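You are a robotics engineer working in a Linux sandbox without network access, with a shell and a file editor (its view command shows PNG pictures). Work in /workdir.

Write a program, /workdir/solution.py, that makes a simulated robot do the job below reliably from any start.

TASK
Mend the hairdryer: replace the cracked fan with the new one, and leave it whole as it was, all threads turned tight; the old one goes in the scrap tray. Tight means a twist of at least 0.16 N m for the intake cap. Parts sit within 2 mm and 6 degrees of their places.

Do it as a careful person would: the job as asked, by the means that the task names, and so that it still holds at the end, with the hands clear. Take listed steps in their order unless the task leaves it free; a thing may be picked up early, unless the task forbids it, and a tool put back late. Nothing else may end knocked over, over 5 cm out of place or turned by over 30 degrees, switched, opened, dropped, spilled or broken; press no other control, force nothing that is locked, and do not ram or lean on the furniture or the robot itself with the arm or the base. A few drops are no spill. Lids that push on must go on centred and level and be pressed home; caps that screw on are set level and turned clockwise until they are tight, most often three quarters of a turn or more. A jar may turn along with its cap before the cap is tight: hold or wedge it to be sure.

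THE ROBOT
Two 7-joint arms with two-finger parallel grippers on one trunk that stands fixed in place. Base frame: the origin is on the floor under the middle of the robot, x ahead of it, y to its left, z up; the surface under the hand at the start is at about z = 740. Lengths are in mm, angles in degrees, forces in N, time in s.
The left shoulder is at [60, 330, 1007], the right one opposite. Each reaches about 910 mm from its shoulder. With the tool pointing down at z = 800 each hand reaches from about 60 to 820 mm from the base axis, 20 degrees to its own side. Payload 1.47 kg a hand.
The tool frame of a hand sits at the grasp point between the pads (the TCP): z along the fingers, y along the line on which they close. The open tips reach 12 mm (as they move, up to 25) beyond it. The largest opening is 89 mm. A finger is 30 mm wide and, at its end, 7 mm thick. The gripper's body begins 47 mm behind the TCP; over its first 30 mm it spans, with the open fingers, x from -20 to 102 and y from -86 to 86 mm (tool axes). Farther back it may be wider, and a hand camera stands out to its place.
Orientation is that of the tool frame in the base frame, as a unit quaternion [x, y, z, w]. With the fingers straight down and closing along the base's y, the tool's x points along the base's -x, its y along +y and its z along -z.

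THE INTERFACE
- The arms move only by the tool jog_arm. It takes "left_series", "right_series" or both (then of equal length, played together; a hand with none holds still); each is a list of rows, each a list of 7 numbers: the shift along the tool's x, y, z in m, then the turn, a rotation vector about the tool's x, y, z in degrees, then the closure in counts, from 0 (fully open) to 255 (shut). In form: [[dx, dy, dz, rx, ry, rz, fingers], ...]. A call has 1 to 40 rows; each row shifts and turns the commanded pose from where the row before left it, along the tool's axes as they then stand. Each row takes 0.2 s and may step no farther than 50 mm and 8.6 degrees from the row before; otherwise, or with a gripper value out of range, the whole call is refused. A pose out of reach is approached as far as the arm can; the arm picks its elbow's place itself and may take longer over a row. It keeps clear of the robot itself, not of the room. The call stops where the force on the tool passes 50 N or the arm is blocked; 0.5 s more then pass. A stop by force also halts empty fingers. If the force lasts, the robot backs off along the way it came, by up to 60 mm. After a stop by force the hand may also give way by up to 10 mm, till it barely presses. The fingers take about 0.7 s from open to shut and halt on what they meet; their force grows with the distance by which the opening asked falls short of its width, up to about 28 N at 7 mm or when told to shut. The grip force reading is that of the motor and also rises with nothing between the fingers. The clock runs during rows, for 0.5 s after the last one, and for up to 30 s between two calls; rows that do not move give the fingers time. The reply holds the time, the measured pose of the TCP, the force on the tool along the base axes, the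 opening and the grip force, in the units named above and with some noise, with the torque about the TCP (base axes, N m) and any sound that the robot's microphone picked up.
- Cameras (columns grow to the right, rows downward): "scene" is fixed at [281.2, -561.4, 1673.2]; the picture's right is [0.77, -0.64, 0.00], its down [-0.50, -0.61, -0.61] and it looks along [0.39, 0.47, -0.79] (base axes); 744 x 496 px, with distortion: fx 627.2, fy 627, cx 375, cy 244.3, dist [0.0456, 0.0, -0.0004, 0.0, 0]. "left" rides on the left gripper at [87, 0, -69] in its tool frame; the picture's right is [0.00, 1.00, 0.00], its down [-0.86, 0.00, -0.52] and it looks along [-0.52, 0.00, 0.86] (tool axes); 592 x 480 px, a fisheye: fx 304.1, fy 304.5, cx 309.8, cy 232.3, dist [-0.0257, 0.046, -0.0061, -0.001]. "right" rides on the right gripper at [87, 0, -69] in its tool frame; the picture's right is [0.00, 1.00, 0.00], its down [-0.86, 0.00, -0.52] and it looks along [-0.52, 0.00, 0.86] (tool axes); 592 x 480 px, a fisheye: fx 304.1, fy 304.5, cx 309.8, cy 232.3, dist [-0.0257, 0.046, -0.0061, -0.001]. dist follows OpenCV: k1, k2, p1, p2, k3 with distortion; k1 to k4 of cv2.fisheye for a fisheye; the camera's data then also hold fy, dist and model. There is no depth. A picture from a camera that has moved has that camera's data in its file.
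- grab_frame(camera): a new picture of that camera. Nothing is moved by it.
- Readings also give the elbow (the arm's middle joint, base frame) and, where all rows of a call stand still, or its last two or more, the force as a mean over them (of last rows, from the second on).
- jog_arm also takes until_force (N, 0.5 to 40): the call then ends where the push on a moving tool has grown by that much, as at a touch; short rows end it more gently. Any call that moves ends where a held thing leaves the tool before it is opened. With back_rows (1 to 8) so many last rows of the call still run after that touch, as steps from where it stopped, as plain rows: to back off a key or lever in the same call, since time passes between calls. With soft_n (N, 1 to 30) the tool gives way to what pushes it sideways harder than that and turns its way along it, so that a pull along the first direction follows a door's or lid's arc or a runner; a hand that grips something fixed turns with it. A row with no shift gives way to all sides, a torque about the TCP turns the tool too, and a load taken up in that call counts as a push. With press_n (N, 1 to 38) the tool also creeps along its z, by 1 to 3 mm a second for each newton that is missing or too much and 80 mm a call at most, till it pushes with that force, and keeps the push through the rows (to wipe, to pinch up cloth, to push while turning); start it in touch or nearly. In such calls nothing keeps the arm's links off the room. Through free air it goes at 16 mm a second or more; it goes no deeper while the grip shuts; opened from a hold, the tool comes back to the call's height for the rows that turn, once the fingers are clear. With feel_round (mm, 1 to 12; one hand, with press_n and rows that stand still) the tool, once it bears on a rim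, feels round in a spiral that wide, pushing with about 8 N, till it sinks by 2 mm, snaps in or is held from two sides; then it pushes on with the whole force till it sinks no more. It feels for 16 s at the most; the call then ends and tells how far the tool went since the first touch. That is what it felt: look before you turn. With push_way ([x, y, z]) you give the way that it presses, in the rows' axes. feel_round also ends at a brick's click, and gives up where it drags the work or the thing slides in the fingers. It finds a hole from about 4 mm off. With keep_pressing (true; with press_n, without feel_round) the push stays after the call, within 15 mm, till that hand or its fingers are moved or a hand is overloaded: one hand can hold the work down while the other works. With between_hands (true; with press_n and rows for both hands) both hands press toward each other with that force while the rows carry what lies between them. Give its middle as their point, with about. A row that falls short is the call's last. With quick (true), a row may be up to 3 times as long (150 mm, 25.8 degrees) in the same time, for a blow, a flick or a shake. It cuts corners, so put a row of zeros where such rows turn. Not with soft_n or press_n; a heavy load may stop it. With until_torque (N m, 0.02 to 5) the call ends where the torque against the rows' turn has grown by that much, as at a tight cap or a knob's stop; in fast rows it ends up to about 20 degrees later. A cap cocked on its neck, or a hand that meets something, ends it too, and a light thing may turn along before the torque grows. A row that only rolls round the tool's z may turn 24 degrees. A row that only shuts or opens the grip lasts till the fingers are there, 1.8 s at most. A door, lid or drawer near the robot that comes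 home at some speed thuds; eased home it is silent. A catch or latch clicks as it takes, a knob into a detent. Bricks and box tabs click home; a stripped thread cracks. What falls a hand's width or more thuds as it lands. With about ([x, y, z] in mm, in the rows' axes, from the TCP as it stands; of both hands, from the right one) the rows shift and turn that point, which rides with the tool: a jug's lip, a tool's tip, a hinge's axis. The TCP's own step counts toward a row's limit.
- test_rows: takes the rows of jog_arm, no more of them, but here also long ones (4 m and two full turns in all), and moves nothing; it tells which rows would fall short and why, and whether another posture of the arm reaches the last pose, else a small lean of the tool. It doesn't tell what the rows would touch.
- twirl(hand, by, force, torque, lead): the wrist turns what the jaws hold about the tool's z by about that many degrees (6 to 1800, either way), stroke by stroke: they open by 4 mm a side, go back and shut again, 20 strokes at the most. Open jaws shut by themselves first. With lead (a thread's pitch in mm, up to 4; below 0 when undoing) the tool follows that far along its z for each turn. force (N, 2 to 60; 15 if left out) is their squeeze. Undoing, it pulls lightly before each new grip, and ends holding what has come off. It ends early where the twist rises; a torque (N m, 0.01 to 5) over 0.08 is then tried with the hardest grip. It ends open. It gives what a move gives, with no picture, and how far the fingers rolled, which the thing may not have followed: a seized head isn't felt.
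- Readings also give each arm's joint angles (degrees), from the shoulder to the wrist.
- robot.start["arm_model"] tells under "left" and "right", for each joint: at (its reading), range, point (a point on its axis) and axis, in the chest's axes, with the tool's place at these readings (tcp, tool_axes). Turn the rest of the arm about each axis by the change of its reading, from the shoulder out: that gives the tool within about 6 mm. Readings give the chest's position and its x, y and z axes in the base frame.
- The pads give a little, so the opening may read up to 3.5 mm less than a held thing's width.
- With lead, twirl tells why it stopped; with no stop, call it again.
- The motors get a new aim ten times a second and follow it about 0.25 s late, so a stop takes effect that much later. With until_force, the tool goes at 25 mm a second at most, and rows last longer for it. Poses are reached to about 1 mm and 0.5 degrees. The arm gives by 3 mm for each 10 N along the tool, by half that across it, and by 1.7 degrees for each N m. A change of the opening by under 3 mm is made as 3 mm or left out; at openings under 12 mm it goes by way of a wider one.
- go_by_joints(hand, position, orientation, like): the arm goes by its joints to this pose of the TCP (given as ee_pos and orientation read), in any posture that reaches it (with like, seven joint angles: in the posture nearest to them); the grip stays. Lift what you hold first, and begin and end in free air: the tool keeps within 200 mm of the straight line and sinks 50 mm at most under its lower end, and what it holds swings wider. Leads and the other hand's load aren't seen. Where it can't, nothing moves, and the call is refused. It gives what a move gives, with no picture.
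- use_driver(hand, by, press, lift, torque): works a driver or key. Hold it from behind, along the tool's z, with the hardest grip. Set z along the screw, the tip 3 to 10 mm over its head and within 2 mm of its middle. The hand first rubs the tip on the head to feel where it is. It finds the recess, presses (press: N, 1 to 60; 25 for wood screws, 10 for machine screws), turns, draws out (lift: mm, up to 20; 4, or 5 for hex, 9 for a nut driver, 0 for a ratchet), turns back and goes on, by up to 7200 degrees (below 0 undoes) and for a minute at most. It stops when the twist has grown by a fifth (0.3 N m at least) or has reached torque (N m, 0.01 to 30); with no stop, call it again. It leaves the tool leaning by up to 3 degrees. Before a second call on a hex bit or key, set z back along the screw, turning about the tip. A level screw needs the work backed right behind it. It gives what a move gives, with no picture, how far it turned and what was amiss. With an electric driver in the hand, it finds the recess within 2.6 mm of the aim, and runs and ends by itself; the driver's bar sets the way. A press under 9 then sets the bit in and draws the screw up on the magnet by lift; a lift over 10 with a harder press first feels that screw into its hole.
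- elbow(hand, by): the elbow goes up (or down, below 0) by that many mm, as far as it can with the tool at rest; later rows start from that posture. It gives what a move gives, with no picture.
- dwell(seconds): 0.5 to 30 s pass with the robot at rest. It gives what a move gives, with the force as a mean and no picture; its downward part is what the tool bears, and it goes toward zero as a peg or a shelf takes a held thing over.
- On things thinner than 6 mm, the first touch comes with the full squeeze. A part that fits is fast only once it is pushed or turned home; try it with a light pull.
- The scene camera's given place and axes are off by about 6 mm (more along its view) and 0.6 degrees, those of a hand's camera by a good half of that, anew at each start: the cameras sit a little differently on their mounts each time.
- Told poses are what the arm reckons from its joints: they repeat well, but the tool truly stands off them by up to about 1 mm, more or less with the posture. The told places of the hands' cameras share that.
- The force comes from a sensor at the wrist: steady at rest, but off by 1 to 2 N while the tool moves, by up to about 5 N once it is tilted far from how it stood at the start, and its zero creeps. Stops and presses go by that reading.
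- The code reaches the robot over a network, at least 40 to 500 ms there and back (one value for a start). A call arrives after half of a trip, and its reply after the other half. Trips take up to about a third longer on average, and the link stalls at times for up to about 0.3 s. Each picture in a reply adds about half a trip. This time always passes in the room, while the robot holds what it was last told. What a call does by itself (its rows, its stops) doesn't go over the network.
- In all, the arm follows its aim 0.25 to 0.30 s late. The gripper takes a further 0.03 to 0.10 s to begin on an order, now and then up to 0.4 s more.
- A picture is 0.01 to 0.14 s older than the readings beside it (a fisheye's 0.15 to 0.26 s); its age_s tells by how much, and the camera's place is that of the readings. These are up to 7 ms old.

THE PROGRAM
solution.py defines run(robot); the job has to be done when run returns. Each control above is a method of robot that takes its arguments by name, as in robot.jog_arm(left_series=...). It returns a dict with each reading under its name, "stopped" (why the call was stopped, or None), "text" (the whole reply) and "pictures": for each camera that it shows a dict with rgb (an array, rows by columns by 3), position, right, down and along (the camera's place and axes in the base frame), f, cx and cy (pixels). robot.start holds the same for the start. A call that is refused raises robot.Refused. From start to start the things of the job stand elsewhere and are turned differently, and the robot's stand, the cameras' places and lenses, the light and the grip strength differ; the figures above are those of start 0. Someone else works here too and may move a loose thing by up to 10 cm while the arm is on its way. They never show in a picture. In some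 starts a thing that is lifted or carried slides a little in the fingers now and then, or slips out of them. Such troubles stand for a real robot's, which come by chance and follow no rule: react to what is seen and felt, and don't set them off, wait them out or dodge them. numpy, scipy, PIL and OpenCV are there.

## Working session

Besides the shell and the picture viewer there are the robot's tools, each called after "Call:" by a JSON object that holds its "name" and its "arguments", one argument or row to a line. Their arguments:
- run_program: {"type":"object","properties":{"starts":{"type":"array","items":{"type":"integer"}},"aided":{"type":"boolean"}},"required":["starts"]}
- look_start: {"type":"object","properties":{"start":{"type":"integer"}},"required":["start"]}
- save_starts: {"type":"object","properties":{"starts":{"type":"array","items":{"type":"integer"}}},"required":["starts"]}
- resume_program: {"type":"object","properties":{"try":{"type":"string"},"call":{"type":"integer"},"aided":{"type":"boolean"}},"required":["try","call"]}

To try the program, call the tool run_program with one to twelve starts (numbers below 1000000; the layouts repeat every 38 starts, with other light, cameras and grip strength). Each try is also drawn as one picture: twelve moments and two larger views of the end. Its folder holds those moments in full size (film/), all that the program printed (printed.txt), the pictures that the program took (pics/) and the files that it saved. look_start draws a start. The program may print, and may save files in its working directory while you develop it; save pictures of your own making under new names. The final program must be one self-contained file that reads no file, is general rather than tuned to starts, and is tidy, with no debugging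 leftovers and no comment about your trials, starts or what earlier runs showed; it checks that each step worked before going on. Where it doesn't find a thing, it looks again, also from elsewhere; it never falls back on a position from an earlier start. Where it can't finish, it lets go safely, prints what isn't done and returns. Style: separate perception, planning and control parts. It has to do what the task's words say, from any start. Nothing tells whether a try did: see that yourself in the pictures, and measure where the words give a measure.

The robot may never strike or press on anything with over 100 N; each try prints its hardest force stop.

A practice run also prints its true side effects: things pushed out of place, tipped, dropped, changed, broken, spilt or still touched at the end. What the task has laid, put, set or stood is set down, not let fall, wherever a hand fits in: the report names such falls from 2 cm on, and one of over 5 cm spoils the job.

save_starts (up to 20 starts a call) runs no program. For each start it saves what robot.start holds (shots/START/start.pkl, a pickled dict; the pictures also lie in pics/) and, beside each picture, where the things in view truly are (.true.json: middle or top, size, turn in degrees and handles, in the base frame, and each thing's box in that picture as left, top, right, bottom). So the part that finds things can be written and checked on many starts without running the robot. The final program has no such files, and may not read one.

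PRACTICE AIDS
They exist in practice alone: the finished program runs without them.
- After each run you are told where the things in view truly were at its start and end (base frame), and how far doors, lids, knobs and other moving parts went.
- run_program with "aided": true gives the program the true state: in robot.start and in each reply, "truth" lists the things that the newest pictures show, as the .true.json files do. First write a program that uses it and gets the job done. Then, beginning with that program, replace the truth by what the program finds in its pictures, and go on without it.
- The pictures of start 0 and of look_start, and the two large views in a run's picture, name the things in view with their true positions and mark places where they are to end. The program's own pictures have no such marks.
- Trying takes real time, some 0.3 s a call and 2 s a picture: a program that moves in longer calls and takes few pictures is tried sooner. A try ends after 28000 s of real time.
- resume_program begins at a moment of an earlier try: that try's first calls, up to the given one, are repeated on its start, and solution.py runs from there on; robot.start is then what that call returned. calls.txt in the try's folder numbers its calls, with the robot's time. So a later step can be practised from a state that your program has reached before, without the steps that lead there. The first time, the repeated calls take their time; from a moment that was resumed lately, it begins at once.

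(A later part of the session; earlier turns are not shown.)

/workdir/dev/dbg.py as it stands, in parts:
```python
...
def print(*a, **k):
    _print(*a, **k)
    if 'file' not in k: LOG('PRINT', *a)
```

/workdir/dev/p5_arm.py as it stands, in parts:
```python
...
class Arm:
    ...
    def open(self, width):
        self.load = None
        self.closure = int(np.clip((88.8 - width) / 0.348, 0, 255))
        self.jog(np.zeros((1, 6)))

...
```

Call:
{"name": "run_program", "arguments": {
  "starts": [38,39,40,41,42,43,44,45,46,47,48,49]
}}

```text
start 38: the program ran to its end; ended at 3639 s after 1231 calls; force stops 0; side effects: none; picture: runs/018_start38/film.png
truly, at the start (base frame, mm): new fan middle [567.0, 68.0, 751.0], turned 18.0 degrees; intake cap middle [655.0, -50.0, 901.0], turned -90.0 degrees; scrap top [675.0, -360.0, 744.0], turned -90.0 degrees
truly, at the end (base frame, mm): new fan middle [655.0, -50.0, 890.0], turned 20.0 degrees; intake cap middle [655.0, -50.0, 901.0], turned 52.0 degrees; cracked fan middle [680.0, -365.0, 755.0], turned -119.0 degrees; scrap top [675.0, -360.0, 744.0], turned -90.0 degrees; scrap tray middle [675.0, -360.0, 754.0], turned -90.0 degrees
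Trying again: the cap doesn't get tight.
Trying again: the cap doesn't get tight.
Trying again: the cap doesn't get tight.
Trying again: the cap doesn't get tight.
Trying again: the cap doesn't get tight.
Trying again: the cap doesn't get tight.
Trying again: the cap doesn't get tight.
Trying again: the cap doesn't get tight.
Trying again: the cap doesn't get tight.
Trying again: the cap doesn't get tight.
Stopped: the intake cap couldn't be handled. Not done: screw the intake cap on tight.

start 39: the program ran to its end; ended at 3565 s after 1259 calls; force stops 0; side effects: none; picture: runs/018_start39/film.png
truly, at the start (base frame, mm): new fan middle [686.0, 171.0, 751.0], turned 172.0 degrees; intake cap middle [605.0, 50.0, 901.0], turned -90.0 degrees; scrap top [625.0, -260.0, 744.0], turned -90.0 degrees; sediment cartridge middle [355.0, 50.0, 782.0], turned -101.0 degrees
truly, at the end (base frame, mm): fan guard middle [605.0, 50.0, 900.0], turned -86.0 degrees; lint screen middle [605.0, 51.0, 910.0], turned -86.0 degrees; intake cap middle [605.0, 50.0, 901.0], turned -130.0 degrees; cracked fan middle [630.0, -260.0, 755.0], turned -118.0 degrees; scrap top [625.0, -260.0, 744.0], turned -90.0 degrees; scrap tray middle [625.0, -260.0, 754.0], turned -90.0 degrees
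Trying again: the cap doesn't get tight.
Trying again: the cap doesn't get tight.
Trying again: the cap doesn't get tight.
Trying again: the cap doesn't get tight.
Trying again: the cap doesn't get tight.
Trying again: the cap doesn't get tight.
Trying again: the cap doesn't get tight.
Trying again: the cap doesn't get tight.
Trying again: the cap doesn't get tight.
Trying again: the cap doesn't get tight.
Stopped: the intake cap couldn't be handled. Not done: screw the intake cap on tight.

start 40: the program ran to its end; ended at 3452 s after 1302 calls; force stops 0; side effects: none; picture: runs/018_start40/film.png
truly, at the start (base frame, mm): new fan middle [524.0, 99.0, 751.0], turned 132.0 degrees; intake cap middle [655.0, 100.0, 901.0], turned -90.0 degrees; scrap top [675.0, -210.0, 744.0], turned -90.0 degrees
truly, at the end (base frame, mm): fan guard middle [655.0, 100.0, 900.0], turned -87.0 degrees; lint screen middle [654.0, 100.0, 910.0], turned -90.0 degrees; air filter middle [654.0, 100.0, 922.0], turned -90.0 degrees; intake cap middle [655.0, 100.0, 901.0], turned -175.0 degrees; cracked fan middle [675.0, -208.0, 755.0], turned 115.0 degrees; scrap top [675.0, -210.0, 744.0], turned -90.0 degrees; scrap tray middle [675.0, -210.0, 754.0], turned -90.0 degrees; sediment cartridge middle [405.0, 100.0, 782.0], turned -101.0 degrees
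Trying again: the cap doesn't get tight.
Trying again: the cap doesn't get tight.
Trying again: the cap doesn't get tight.
Trying again: the cap doesn't get tight.
Trying again: the cap doesn't get tight.
Trying again: the cap doesn't get tight.
Trying again: the cap doesn't get tight.
Trying again: the cap doesn't get tight.
Trying again: the cap doesn't get tight.
Trying again: the cap doesn't get tight.
Stopped: the intake cap couldn't be handled. Not done: screw the intake cap on tight.

start 41: the program ran to its end; ended at 2860 s after 993 calls; force stops 0; side effects: none; picture: runs/018_start41/film.png
truly, at the start (base frame, mm): new fan middle [552.0, 177.0, 751.0], turned -26.0 degrees; intake cap middle [655.0, 100.0, 901.0], turned -90.0 degrees; scrap top [675.0, -210.0, 744.0], turned -90.0 degrees; sediment cartridge middle [405.0, 100.0, 782.0], turned -101.0 degrees
truly, at the end (base frame, mm): fan guard middle [655.0, 99.0, 900.0], turned -87.0 degrees; lint screen middle [655.0, 99.0, 910.0], turned -83.0 degrees; air filter middle [655.0, 99.0, 922.0], turned -83.0 degrees; intake cap middle [655.0, 100.0, 901.0], turned 16.0 degrees; cracked fan middle [681.0, -209.0, 755.0], turned 122.0 degrees; scrap top [675.0, -210.0, 744.0], turned -90.0 degrees; scrap tray middle [675.0, -210.0, 754.0], turned -90.0 degrees; sediment cartridge middle [405.0, 100.0, 782.0], turned -101.0 degrees
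Trying again: the intake cap has moved.
Trying again: the cap doesn't get tight.
Trying again: the cap doesn't get tight.
Trying again: the intake cap stopped 3 mm short of its place.
Trying again: the cap doesn't get tight.
Trying again: the intake cap stopped 3 mm short of its place.
Trying again: the cap doesn't get tight.
Trying again: the cap doesn't get tight.
Trying again: the cap doesn't get tight.
Trying again: the cap doesn't get tight.
Stopped: the intake cap couldn't be handled. Not done: screw the intake cap on tight.

start 42: the program ran to its end; ended at 3536 s after 1233 calls; force stops 0; side effects: none; picture: runs/018_start42/film.png
truly, at the start (base frame, mm): new fan middle [506.0, 72.0, 751.0], turned -85.0 degrees; intake cap middle [655.0, -50.0, 901.0], turned -90.0 degrees; scrap top [675.0, -360.0, 744.0], turned -90.0 degrees; sediment cartridge middle [405.0, -50.0, 782.0], turned -101.0 degrees
truly, at the end (base frame, mm): new fan middle [655.0, -50.0, 890.0], turned -103.0 degrees; intake cap middle [655.0, -50.0, 901.0], turned -100.0 degrees; cracked fan middle [680.0, -361.0, 755.0], turned -104.0 degrees; scrap top [675.0, -360.0, 744.0], turned -90.0 degrees; scrap tray middle [675.0, -360.0, 754.0], turned -90.0 degrees
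Trying again: the cap doesn't get tight.
Trying again: the cap doesn't get tight.
Trying again: the cap doesn't get tight.
Trying again: the cap doesn't get tight.
Trying again: the cap doesn't get tight.
Trying again: the cap doesn't get tight.
Trying again: the cap doesn't get tight.
Trying again: the cap doesn't get tight.
Trying again: the cap doesn't get tight.
Trying again: the cap doesn't get tight.
Stopped: the intake cap couldn't be handled. Not done: screw the intake cap on tight.

start 43: the program ran to its end; ended at 3679 s after 1245 calls; force stops 0; side effects: none; picture: runs/018_start43/film.png
truly, at the start (base frame, mm): new fan middle [595.0, 208.0, 751.0], turned -23.0 degrees; intake cap middle [605.0, 50.0, 901.0], turned -90.0 degrees; scrap top [625.0, -260.0, 744.0], turned -90.0 degrees; sediment cartridge middle [355.0, 50.0, 782.0], turned -101.0 degrees
truly, at the end (base frame, mm): fan guard middle [604.0, 49.0, 900.0], turned -91.0 degrees; lint screen middle [604.0, 49.0, 910.0], turned -91.0 degrees; intake cap middle [605.0, 50.0, 901.0], turned -134.0 degrees; cracked fan middle [625.0, -260.0, 755.0], turned -118.0 degrees; scrap top [625.0, -260.0, 744.0], turned -90.0 degrees; scrap tray middle [625.0, -260.0, 754.0], turned -90.0 degrees
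Trying again: the cap doesn't get tight.
Trying again: the cap doesn't get tight.
Trying again: the cap doesn't get tight.
Trying again: the cap doesn't get tight.
Trying again: the cap doesn't get tight.
Trying again: the cap doesn't get tight.
Trying again: the cap doesn't get tight.
Trying again: the cap doesn't get tight.
Trying again: the cap doesn't get tight.
Trying again: the cap doesn't get tight.
Stopped: the intake cap couldn't be handled. Not done: screw the intake cap on tight.

start 44: the program ran to its end; ended at 3676 s after 1273 calls; force stops 0; side effects: none; picture: runs/018_start44/film.png
truly, at the start (base frame, mm): new fan middle [584.0, 357.0, 751.0], turned -61.0 degrees; intake cap middle [655.0, 150.0, 901.0], turned -90.0 degrees; scrap top [675.0, -160.0, 744.0], turned -90.0 degrees; sediment cartridge middle [405.0, 150.0, 782.0], turned -101.0 degrees
truly, at the end (base frame, mm): fan guard middle [655.0, 150.0, 900.0], turned -94.0 degrees; lint screen middle [655.0, 150.0, 910.0], turned -90.0 degrees; air filter middle [655.0, 150.0, 922.0], turned -90.0 degrees; intake cap middle [655.0, 150.0, 901.0], turned -152.0 degrees; cracked fan middle [680.0, -160.0, 755.0], turned -132.0 degrees; scrap top [675.0, -160.0, 744.0], turned -90.0 degrees; sediment cartridge middle [405.0, 150.0, 782.0], turned -101.0 degrees; scrap tray middle [675.0, -160.0, 754.0], turned -90.0 degrees
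Trying again: the cap doesn't get tight.
Trying again: the cap doesn't get tight.
Trying again: the cap doesn't get tight.
Trying again: the cap doesn't get tight.
Trying again: the cap doesn't get tight.
Trying again: the cap doesn't get tight.
Trying again: the cap doesn't get tight.
Trying again: the cap doesn't get tight.
Trying again: the cap doesn't get tight.
Trying again: the cap doesn't get tight.
Stopped: the intake cap couldn't be handled. Not done: screw the intake cap on tight.

start 45: the program ran to its end; ended at 3496 s after 1257 calls; force stops 0; side effects: none; picture: runs/018_start45/film.png
truly, at the start (base frame, mm): new fan middle [642.0, 198.0, 751.0], turned 118.0 degrees; intake cap middle [605.0, 0.0, 901.0], turned -90.0 degrees; scrap top [625.0, -310.0, 744.0], turned -90.0 degrees; sediment cartridge middle [355.0, 0.0, 782.0], turned -101.0 degrees
truly, at the end (base frame, mm): fan guard middle [604.0, 1.0, 900.0], turned -91.0 degrees; lint screen middle [604.0, 0.0, 910.0], turned -91.0 degrees; intake cap middle [605.0, 0.0, 901.0], turned 153.0 degrees; cracked fan middle [625.0, -311.0, 755.0], turned -119.0 degrees; scrap top [625.0, -310.0, 744.0], turned -90.0 degrees; scrap tray middle [625.0, -310.0, 754.0], turned -90.0 degrees
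Trying again: the cap doesn't get tight.
Trying again: the cap doesn't get tight.
Trying again: the cap doesn't get tight.
Trying again: the cap doesn't get tight.
Trying again: the cap doesn't get tight.
Trying again: the cap doesn't get tight.
Trying again: the cap doesn't get tight.
Trying again: the cap doesn't get tight.
Trying again: the cap doesn't get tight.
Trying again: the cap doesn't get tight.
Stopped: the intake cap couldn't be handled. Not done: screw the intake cap on tight.

start 46: the program ran to its end; ended at 3080 s after 1117 calls; force stops 0; side effects: none; picture: runs/018_start46/film.png
truly, at the start (base frame, mm): new fan middle [527.0, 229.0, 751.0], turned 138.0 degrees; intake cap middle [655.0, 100.0, 901.0], turned -90.0 degrees; scrap top [675.0, -210.0, 744.0], turned -90.0 degrees; sediment cartridge middle [405.0, 100.0, 782.0], turned -101.0 degrees
truly, at the end (base frame, mm): fan guard middle [656.0, 100.0, 900.0], turned -90.0 degrees; intake cap middle [565.0, 279.0, 776.0], turned 96.0 degrees; cracked fan middle [680.0, -209.0, 755.0], turned 122.0 degrees; scrap top [675.0, -210.0, 744.0], turned -90.0 degrees; scrap tray middle [675.0, -210.0, 754.0], turned -90.0 degrees; sediment cartridge middle [405.0, 100.0, 782.0], turned -101.0 degrees
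Trying again: the cap doesn't get tight.
Trying again: the cap doesn't get tight.
Trying again: the cap doesn't get tight.
Trying again: the cap doesn't get tight.
Trying again: the intake cap stopped 4 mm short of its place.
Trying again: the cap doesn't get tight.
Trying again: the cap doesn't get tight.
Trying again: the cap doesn't get tight.
Trying again: the cap doesn't get tight.
Trying again: the intake cap stopped 3 mm short of its place.
Stopped: the intake cap couldn't be handled. Not done: screw the intake cap on tight.

start 47: the program ran to its end; ended at 3602 s after 1293 calls; force stops 0; side effects: none; picture: runs/018_start47/film.png
truly, at the start (base frame, mm): new fan middle [639.0, 241.0, 751.0], turned -157.0 degrees; intake cap middle [655.0, 100.0, 901.0], turned -90.0 degrees; scrap top [675.0, -210.0, 744.0], turned -90.0 degrees; sediment cartridge middle [405.0, 100.0, 782.0], turned -101.0 degrees
truly, at the end (base frame, mm): fan guard middle [655.0, 100.0, 900.0], turned -90.0 degrees; lint screen middle [654.0, 100.0, 910.0], turned -88.0 degrees; intake cap middle [655.0, 100.0, 901.0], turned -141.0 degrees; cracked fan middle [681.0, -208.0, 755.0], turned 122.0 degrees; scrap top [675.0, -210.0, 744.0], turned -90.0 degrees; scrap tray middle [675.0, -210.0, 754.0], turned -90.0 degrees; sediment cartridge middle [405.0, 100.0, 782.0], turned -101.0 degrees
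Trying again: the cap doesn't get tight.
Trying again: the cap doesn't get tight.
Trying again: the cap doesn't get tight.
Trying again: the cap doesn't get tight.
Trying again: the cap doesn't get tight.
Trying again: the cap doesn't get tight.
Trying again: the cap doesn't get tight.
Trying again: the cap doesn't get tight.
Trying again: the cap doesn't get tight.
Trying again: the cap doesn't get tight.
Stopped: the intake cap couldn't be handled. Not done: screw the intake cap on tight.

start 48: the program ran to its end; ended at 2216 s after 791 calls; force stops 5, the hardest at 50 N; side effects: none; picture: runs/018_start48/film.png
truly, at the start (base frame, mm): new fan middle [512.0, 239.0, 751.0], turned -170.0 degrees; intake cap middle [655.0, 100.0, 901.0], turned -90.0 degrees; scrap top [675.0, -210.0, 744.0], turned -90.0 degrees
truly, at the end (base frame, mm): fan guard middle [655.0, 99.0, 900.0], turned -90.0 degrees; lint screen middle [655.0, 99.0, 910.0], turned -90.0 degrees; air filter middle [655.0, 99.0, 922.0], turned -90.0 degrees; intake cap middle [655.0, 100.0, 901.0], turned 55.0 degrees; cracked fan middle [679.0, -211.0, 755.0], turned -148.0 degrees; scrap top [675.0, -210.0, 744.0], turned -90.0 degrees; scrap tray middle [675.0, -210.0, 754.0], turned -90.0 degrees; sediment cartridge middle [405.0, 100.0, 782.0], turned -101.0 degrees
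Trying again: the cap doesn't get tight.
Trying again: the cap doesn't get tight.
Trying again: the cap doesn't get tight.
Trying again: the cap doesn't get tight.
Trying again: the intake cap stopped 3 mm short of its place.
Trying again: stopped in row 3 (left hand): the force on the tool passed its limit at 50 N (the readings are from after the stop); the commanded pose is now the measured one.
Trying again: stopped in row 4 (left hand): the force on the tool passed its limit at 50 N (the readings are from after the stop); the commanded pose is now the measured one.
Trying again: the intake cap slipped out of the fingers.
Trying again: the cap didn't come off its thread.
Trying again: the cap doesn't get tight.
Stopped: the intake cap couldn't be handled. Not done: screw the intake cap on tight.

start 49: the program ran to its end; ended at 3271 s after 1243 calls; force stops 0; side effects: none; picture: runs/018_start49/film.png
truly, at the start (base frame, mm): new fan middle [559.0, 4.0, 751.0], turned -120.0 degrees; intake cap middle [655.0, -50.0, 901.0], turned -90.0 degrees; scrap top [675.0, -360.0, 744.0], turned -90.0 degrees; sediment cartridge middle [405.0, -50.0, 782.0], turned -101.0 degrees
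truly, at the end (base frame, mm): new fan middle [655.0, -50.0, 890.0], turned -129.0 degrees; intake cap middle [655.0, -50.0, 901.0], turned -101.0 degrees; cracked fan middle [680.0, -360.0, 755.0], turned -119.0 degrees; scrap top [675.0, -360.0, 744.0], turned -90.0 degrees; scrap tray middle [675.0, -360.0, 754.0], turned -90.0 degrees
Trying again: the cap doesn't get tight.
Trying again: the cap doesn't get tight.
Trying again: the cap doesn't get tight.
Trying again: the cap doesn't get tight.
Trying again: the cap doesn't get tight.
Trying again: the cap doesn't get tight.
Trying again: the cap doesn't get tight.
Trying again: the cap doesn't get tight.
Trying again: the cap doesn't get tight.
Trying again: the cap doesn't get tight.
Stopped: the intake cap couldn't be handled. Not done: screw the intake cap on tight.
```

```bash
cd /workdir/runs; for s in 38 39 44; do grep -E ' twist ' 018_start$s/log.txt | grep -v rose | head -50 | awk '{printf "%s ",$NF}'; echo; done; grep -E "'lead': 3" 018_start39/log.txt | head -3 | cut -c1-200; echo; grep -v -E ' pic |twist -?[0-9]' 018_start48/log.txt | grep -B9 -A7 'stopped 3 mm' | cut -c1-190 | head -40
```

```text
-0.3 -0.29 -0.27 -0.3 -0.27 -0.35 -0.37 -0.31 -0.27 -0.4 -0.42 -0.74 -0.57 -0.79 -0.6 -0.55 -0.52 -0.48 -0.49 -0.47 -0.36 -0.39 -0.31 -0.27 -0.47 -0.3 -0.55 -0.51 -0.47 -0.46 -0.43 -0.41 -0.29 -0.28 -0.44 -0.58 -0.51 -0.76 -0.75 -0.5 -0.48 -0.5 -0.45 -0.42 -0.43 -0.4 -0.37 -0.3 -0.27 -0.41 
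-0.28 -0.27 -0.28 -0.23 -0.37 -0.78 -0.65 -0.57 -0.6 -0.4 -0.54 -0.45 -0.41 -0.31 -0.22 -0.21 -0.62 -0.52 -0.62 -0.77 -0.61 -0.55 -0.57 -0.6 -0.56 -0.3 -0.47 -0.57 -0.89 -0.71 -0.84 -0.62 -0.62 -0.54 -0.45 -0.55 -0.43 -0.4 -0.33 -0.27 -0.28 -0.65 -0.6 -0.88 -0.64 -0.58 -0.62 -0.62 -0.62 -0.59 
-0.3 -0.31 -0.31 -0.29 -0.3 -0.28 -0.33 -0.55 -0.58 -0.84 -0.8 -0.81 -0.75 -0.6 -0.69 -0.66 -0.63 -0.38 -0.33 -0.42 -0.36 -0.35 -0.62 -0.6 -0.92 -0.28 -0.4 -0.32 -0.35 -0.33 -0.3 -0.31 -0.6 -0.61 -0.75 -0.78 -0.78 -0.77 -0.74 -0.75 -0.68 -0.69 -0.6 -0.33 -0.4 -0.39 -0.22 -0.57 -0.67 -0.79 
 445.7     l other {'force': 30, 'by': 900, 'lead': 3, 'torque': 0.25} [605.1  50.4 922.7] o 70.0 F [-0.2, 0.3, 0.1] Mz 0.0 the twist at the wrist rose to the torque asked for 
 508.6     l other {'force': 30, 'by': 900, 'lead': 3, 'torque': 0.25} [604.8  50.1 922.2] o 71.2 F [0.0, 0.4, 0.0] Mz 0.0 the twist at the wrist rose to the torque asked for 
 562.7     l other {'force': 30, 'by': 900, 'lead': 3, 'torque': 0.25} [608.4  51.1 920.2] o 70.8 F [-0.1, 0.2, 0.3] Mz 0.01 the twist at the wrist rose to the torque asked for 

1805.0     l jog {'until_force': 4} [654.2  99.5 929.1] o 56.3 F [0.8, 1.5, 0.3] Mz -0.02 stopped in row 25 (left hand): touch 
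1805.0 touch intake cap 3.1
1806.7     l jog {'press_n': 6} [654.2  99.5 929.1] o 56.3 F [-1.8, 3.8, 6.8] Mz -0.01 None 
1806.7 pressed intake cap 3.1
1823.7     l jog {'press_n': 6, 'feel_round': 4} [653.8  99.5 928.5] o 56.0 F [-5.5, -2.3, 8.4] Mz -0.03 None 
1823.7 pressed intake cap 2.5
1827.6     l jog {'press_n': 6, 'feel_round': 5} [653.9  99.4 928.5] o 56.0 F [0.2, 0.9, 0.4] Mz 0.01 stopped in row 4 (left hand): it sank and bears again, or is held from two sides 
1827.6 pressed intake cap 2.5
1827.6 hold intake cap [-0.8  0.1 55. ] 0.3
1827.6 PRINT Trying again: the intake cap stopped 3 mm short of its place.
1830.0     l jog {} [652.7  98.8 932.2] o 56.0 F [1.4, -1.0, 1.4] Mz -0.04 stopped in row 4 (left hand): the force on the tool passed its limit at 50 N (the readings are from after the  
1831.3     l jog {} [651.3  98.5 937.9] o 56.0 F [2.6, -1.8, 2.0] Mz -0.04 stopped in row 3 (left hand): the force on the tool passed its limit at 50 N (the readings are from after the  
1831.3 PRINT Trying again: stopped in row 3 (left hand): the force on the tool passed its limit at 50 N (the readings are from after the stop); the commanded pose is now the measured one.
1832.9     l jog {} [648.8  97.1 951.2] o 56.0 F [4.5, -2.3, -2.6] Mz -0.02 stopped in row 4 (left hand): the force on the tool passed its limit at 50 N (the readings are from after the  
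1834.3     l jog {} [648.   96.7 957.9] o 56.0 F [4.0, -2.0, 0.9] Mz -0.04 stopped in row 4 (left hand): the force on the tool passed its limit at 50 N (the readings are from after the  
1834.3 PRINT Trying again: stopped in row 4 (left hand): the force on the tool passed its limit at 50 N (the readings are from after the stop); the commanded pose is now the measured one.
1835.8     l jog {} [647.5  96.6 961.4] o 54.9 F [3.7, -1.6, -1.1] Mz -0.03 stopped in row 4 (left hand): the force on the tool passed its limit at 50 N (the readings are from after the  
```

```bash
cd /workdir/runs; cat 018_*/log.txt | grep 'touch intake cap' | awk '{print $NF}' | sort -n | tr '\n' ' '; echo; python - <<'EOF'
import glob,re
for d in sorted(glob.glob('/workdir/runs/018_*')):
    out=[]
    for l in open(d+'/log.txt'):
        w=l.split()
        if w[1] in('touch','pressed') and 'intake' not in l: out.append(f'{w[1][0]}{w[-2][0]}{w[-1]}')
        if w[1]=='grasp': out.append('['+w[3][:3]+' '+w[4][0]+' m'+w[-1]+']')
        if w[1]=='seated': out.append('S'+re.sub(r'array|np.float64|[() \n]','',l.split(None,4)[-1]))
    print(d[-2:],' '.join(out))
EOF
grep -h 'hold' 018_*/log.txt | awk '$NF>1.5' | head; grep -h -B3 -A6 'has moved' 018_start41/log.txt | cut -c1-150; du -sh /workdir/runs
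```

```text
-0.4 -0.1 -0.0 0.0 0.0 0.1 0.2 0.2 0.3 0.4 0.4 0.4 0.4 0.5 0.5 0.5 0.5 0.5 0.6 0.6 0.7 0.7 0.7 0.8 0.8 0.9 0.9 0.9 1.0 1.0 1.1 1.1 1.1 1.1 1.1 1.2 1.3 1.3 1.4 1.4 1.4 1.4 1.5 1.5 1.5 1.6 1.6 1.6 1.6 1.7 1.8 1.8 1.8 1.8 1.9 1.9 2.0 2.1 2.1 2.1 2.1 2.2 2.3 2.4 2.5 2.5 2.6 3.1 3.1 3.5 3.5 4.7 5.3 32.3 32.4 32.6 32.9 33.6 33.7 33.7 33.8 33.9 34.0 34.1 34.1 34.2 34.3 34.3 34.4 34.4 34.6 34.7 34.8 34.8 35.1 35.3 35.4 35.4 35.4 35.5 35.5 35.6 35.7 35.7 35.8 35.8 35.8 35.8 35.8 35.9 36.0 36.0 36.2 36.4 36.5 
38 [fan r m29.1] tf0.1 S[-0.9,0.2,0.4],1.2 [gua r m30.0] tg-0.3 S[-1.,0.8,0.5],0.3 [cap r m30.0]
39 [fan l m16.5] tf19.0 pf7.4 pf-0.3 S[-0.9,-0.2,1.],0.9 [gua l m30.0] tg-0.0 S[-0.1,-0.2,0.9],0.3 [cap l m30.0]
40 [fan r m30.0] [fan l m12.8] tf18.9 pf7.5 pf-0.0 S[-0.5,-0.,0.4],0.5 [gua l m30.0] tg-1.9 S[-0.6,-0.6,0.6],0.1 [cap l m30.0]
41 [fan r m30.0] [fan l m14.1] tf19.2 pf6.9 pf-0.3 S[-1.5,-0.2,1.1],0.8 [gua l m30.0] tg0.1 S[-0.9,-0.2,1.3],0.5 [cap l m30.0] [cap l m30.0]
42 [fan r m30.0] tf0.1 S[-0.6,0.9,1.2],0.3 [gua r m30.0] tg0.1 S[-0.7,0.,1.1],0.5 [cap r m30.0]
43 [fan l m30.0] tf0.0 S[-0.8,-0.9,1.6],1.0 [gua l m29.1] tg-0.2 S[-1.2,0.,1.2],0.3 [cap l m30.0]
44 [fan r m30.0] [fan l m30.0] tf0.1 S[0.,-0.4,0.4],0.2 [gua l m30.0] tg-0.1 S[-0.,-0.4,0.8],0.7 [cap l m30.0]
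45 [fan l m30.0] tf0.2 S[0.4,-0.3,-0.7],0.6 [gua l m30.0] tg-0.3 S[-0.3,-0.4,0.4],0.4 [cap l m30.0]
46 [fan r m30.0] [fan l m30.0] tf-0.2 S[-1.,-1.1,1.6],1.1 [gua l m30.0] tg-0.2 S[-0.6,-0.1,1.2],0.5 [cap l m30.0]
47 [fan r m30.0] [fan l m23.7] tf0.1 S[-0.2,-0.8,0.4],0.7 [gua l m30.0] tg-0.3 S[0.2,0.1,0.2],0.3 [cap l m30.0]
48 [fan r m30.0] [fan l m30.0] tf0.3 S[-0.9,-0.6,1.2],0.3 [gua l m30.0] tg0.3 S[-0.6,-0.4,1.3],0.6 [cap l m30.0]
49 [fan r m3.0] [fan r m30.0] tf0.2 S[-0.1,-0.2,0.4],0.4 [gua r m30.0] tg0.5 S[0.1,0.2,1.],0.4 [cap r m30.0]
 397.7 hold fan guard [-1.5 -0.  27.2] 2.8
 404.0 hold fan guard [-1.4 -0.  27.2] 2.8
 406.1 hold fan guard [-1.4 -0.1 27.2] 2.8
2776.3 hold intake cap [ 0.3  0.1 57.3] 1.7
 335.5 hold cracked fan [-0.1  0.7 26.4] 2.0
 335.4 hold cracked fan [ 0.6  0.3 26.5] 2.3
1891.4     l other {'force': 30, 'by': -900, 'lead': -3} [638.1  56.4 926.3] o 0.0 F [-0.1, 0.6, -0.1] Mz -0.02 the jaws are shut, and hold nothing 
1893.8     l other {'force': 30, 'by': -900, 'lead': -3} [638.   56.3 926.3] o 0.0 F [0.1, 0.6, 0.1] Mz -0.02 the jaws are shut, and hold nothing 
 249.2 hold new fan [ 3.1  0.6 32.3] 24.0
 252.4 hold new fan [ 2.8  0.6 32.5] 24.0
 470.6 DONE refit the guard with its filters
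 470.6 grasp intake cap left [584.2 313.7 740. ] yaw 43 merit 30.0
 478.7     pic 49 l [583. 314. 886.]
 478.7 PRINT Trying again: the intake cap has moved.
 486.6     pic 50 l [584. 314. 940.]
 486.6 grasp intake cap left [632.8 293.6 740. ] yaw 41 merit 30.0
 491.6     pic 51 l [633. 294. 886.]
 494.5     pic 52 l [632. 293. 842.]
 500.7     pic 53 l [632. 293. 795.]
 505.6     pic 54 l [632. 293. 825.]
2.9G	/workdir/runs
```

```bash
cd /workdir/runs; python - <<'EOF'
import glob,re,numpy as np
num=lambda l:np.array(re.findall(r'-?\d+\.?\d*',l[l.index('[',l.index('}') if '}' in l else 0):].split(']')[0]),float)
for d in sorted(glob.glob('/workdir/runs/018_*')):
    L=open(d+'/log.txt').read().splitlines(); out=[]
    for i,l in enumerate(L):
        if 'touch intake cap' in l:
            hold=next(num(m) for m in L[i::-1] if ' hold intake' in m)
            p=num(L[i-1]); rest=[m for m in L[i+1:i+9] if 'pressed' in m]
            k=max([j for j in range(i,i+9) if 'pressed' in L[j]],default=i)
            out.append(f"{l.split()[-1]}/{len(rest)} d{(num(L[k-1])-p)[:2].round(1).tolist() if rest else ''} h{hold[:2].tolist()}")
    print(d[-2:],' | '.join(out[:4]))
EOF
grep -v -E ' pic |twist -?[0-9]' 018_start38/log.txt | grep -m1 -B3 -A8 'touch intake cap 3[0-9]' | cut -c1-170
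rm -rf 018_*/v*.pkl.bak; ls | head -100 | tr '\n' ' '
```

```text
38 0.0/0 d h[0.5, 0.2] | 34.4/3 d[0.3, -2.3] h[-1.2, 0.2] | 0.1/0 d h[-2.2, 0.7] | 32.6/2 d[-1.1, -3.4] h[-3.2, 0.8]
39 0.0/0 d h[-0.4, 0.3] | 2.5/3 d[-0.1, -0.1] h[0.1, 0.3] | 2.1/0 d h[0.6, 0.3] | 1.8/0 d h[-0.6, 0.7]
40 0.5/0 d h[-0.8, 0.3] | 1.0/0 d h[-1.1, 0.6] | 34.3/2 d[2.2, 1.0] h[-0.8, -0.1] | 1.4/0 d h[1.8, 0.6]
41 0.2/0 d h[-0.8, 0.4] | 2.1/0 d h[-0.1, 0.2] | 36.2/3 d[-1.4, 4.5] h[1.5, 1.3] | 2.3/0 d h[1.4, 0.8]
42 0.5/0 d h[-1.0, 0.3] | 1.6/0 d h[1.0, 1.5] | 0.8/0 d h[-0.1, 0.9] | 35.8/3 d[-4.6, -2.1] h[1.8, 0.5]
43 -0.0/0 d h[-1.3, 0.5] | 0.9/0 d h[-1.2, 1.0] | 1.8/0 d h[-0.1, 0.4] | 32.9/2 d[2.9, 1.0] h[-3.1, 1.2]
44 0.2/0 d h[0.4, 0.4] | 1.6/0 d h[0.3, 1.3] | 35.8/3 d[-2.7, 0.2] h[1.4, 1.5] | 1.1/0 d h[0.3, 1.0]
 699.2 hold intake cap [-1.2  0.2 55. ] 0.4
 702.1 hold intake cap [-1.2  0.2 55. ] 0.4
 708.6     r jog {'until_force': 4} [655.2 -48.  960.4] o 56.8 F [0.1, -0.2, 0.0] Mz 0.0 stopped in row 14 (right hand): touch 
 708.6 touch intake cap 34.4
 710.4     r jog {'press_n': 6} [655.2 -47.7 960.3] o 56.8 F [-0.5, -0.2, 6.1] Mz -0.01 None 
 710.4 pressed intake cap 34.3
 719.6     r jog {'press_n': 6, 'feel_round': 4} [656.5 -52.6 930.2] o 56.8 F [-0.4, 0.1, -0.1] Mz -0.01 stopped in row 4 (right hand): it sank and bears again, or is hel
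 719.6 pressed intake cap 4.4
 730.3     r jog {'press_n': 6, 'feel_round': 5} [655.5 -50.3 924.8] o 56.0 F [-0.4, -0.5, 0.4] Mz 0.0 stopped in row 4 (right hand): it sank and bears again, or is held 
 730.3 pressed intake cap -1.2
 779.9     r other {'force': 30, 'by': 900, 'lead': 3, 'torque': 0.25} [655.1 -49.1 920.8] o 70.5 F [0.1, 0.3, -0.3] Mz -0.01 the twist at the wrist rose to the torque as
 838.1     r other {'force': 30, 'by': 900, 'lead': 3, 'torque': 0.25} [655.5 -47.7 919.7] o 69.9 F [-0.2, 0.1, -0.2] Mz -0.01 the twist at the wrist rose to the torque a
003_start0 004_start0 005_start0 006_start0 007_start0 008_start1 008_start3 008_start4 008_start5 008_start6 008_start7 009_start1 010_start1 010_start10 010_start11 010_start12 010_start13 010_start14 010_start15 010_start16 010_start2 010_start7 010_start8 010_start9 011_start17 011_start18 011_start19 011_start20 011_start22 011_start23 011_start24 011_start25 011_start26 011_start27 011_start28 011_start30 012_start0 013_start0 014_start0 014_start10 014_start17 014_start25 014_start33 014_start4 014_start7 015_start0 016_start0 017_start0 017_start17 018_start38 018_start39 018_start40 018_start41 018_start42 018_start43 018_start44 018_start45 018_start46 018_start47 018_start48 018_start49 Traceback (most recent call last):
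  File "<stdin>", line 10, in <module>
ValueError: operands could not be broadcast together with shapes (3,) (6,) 
```

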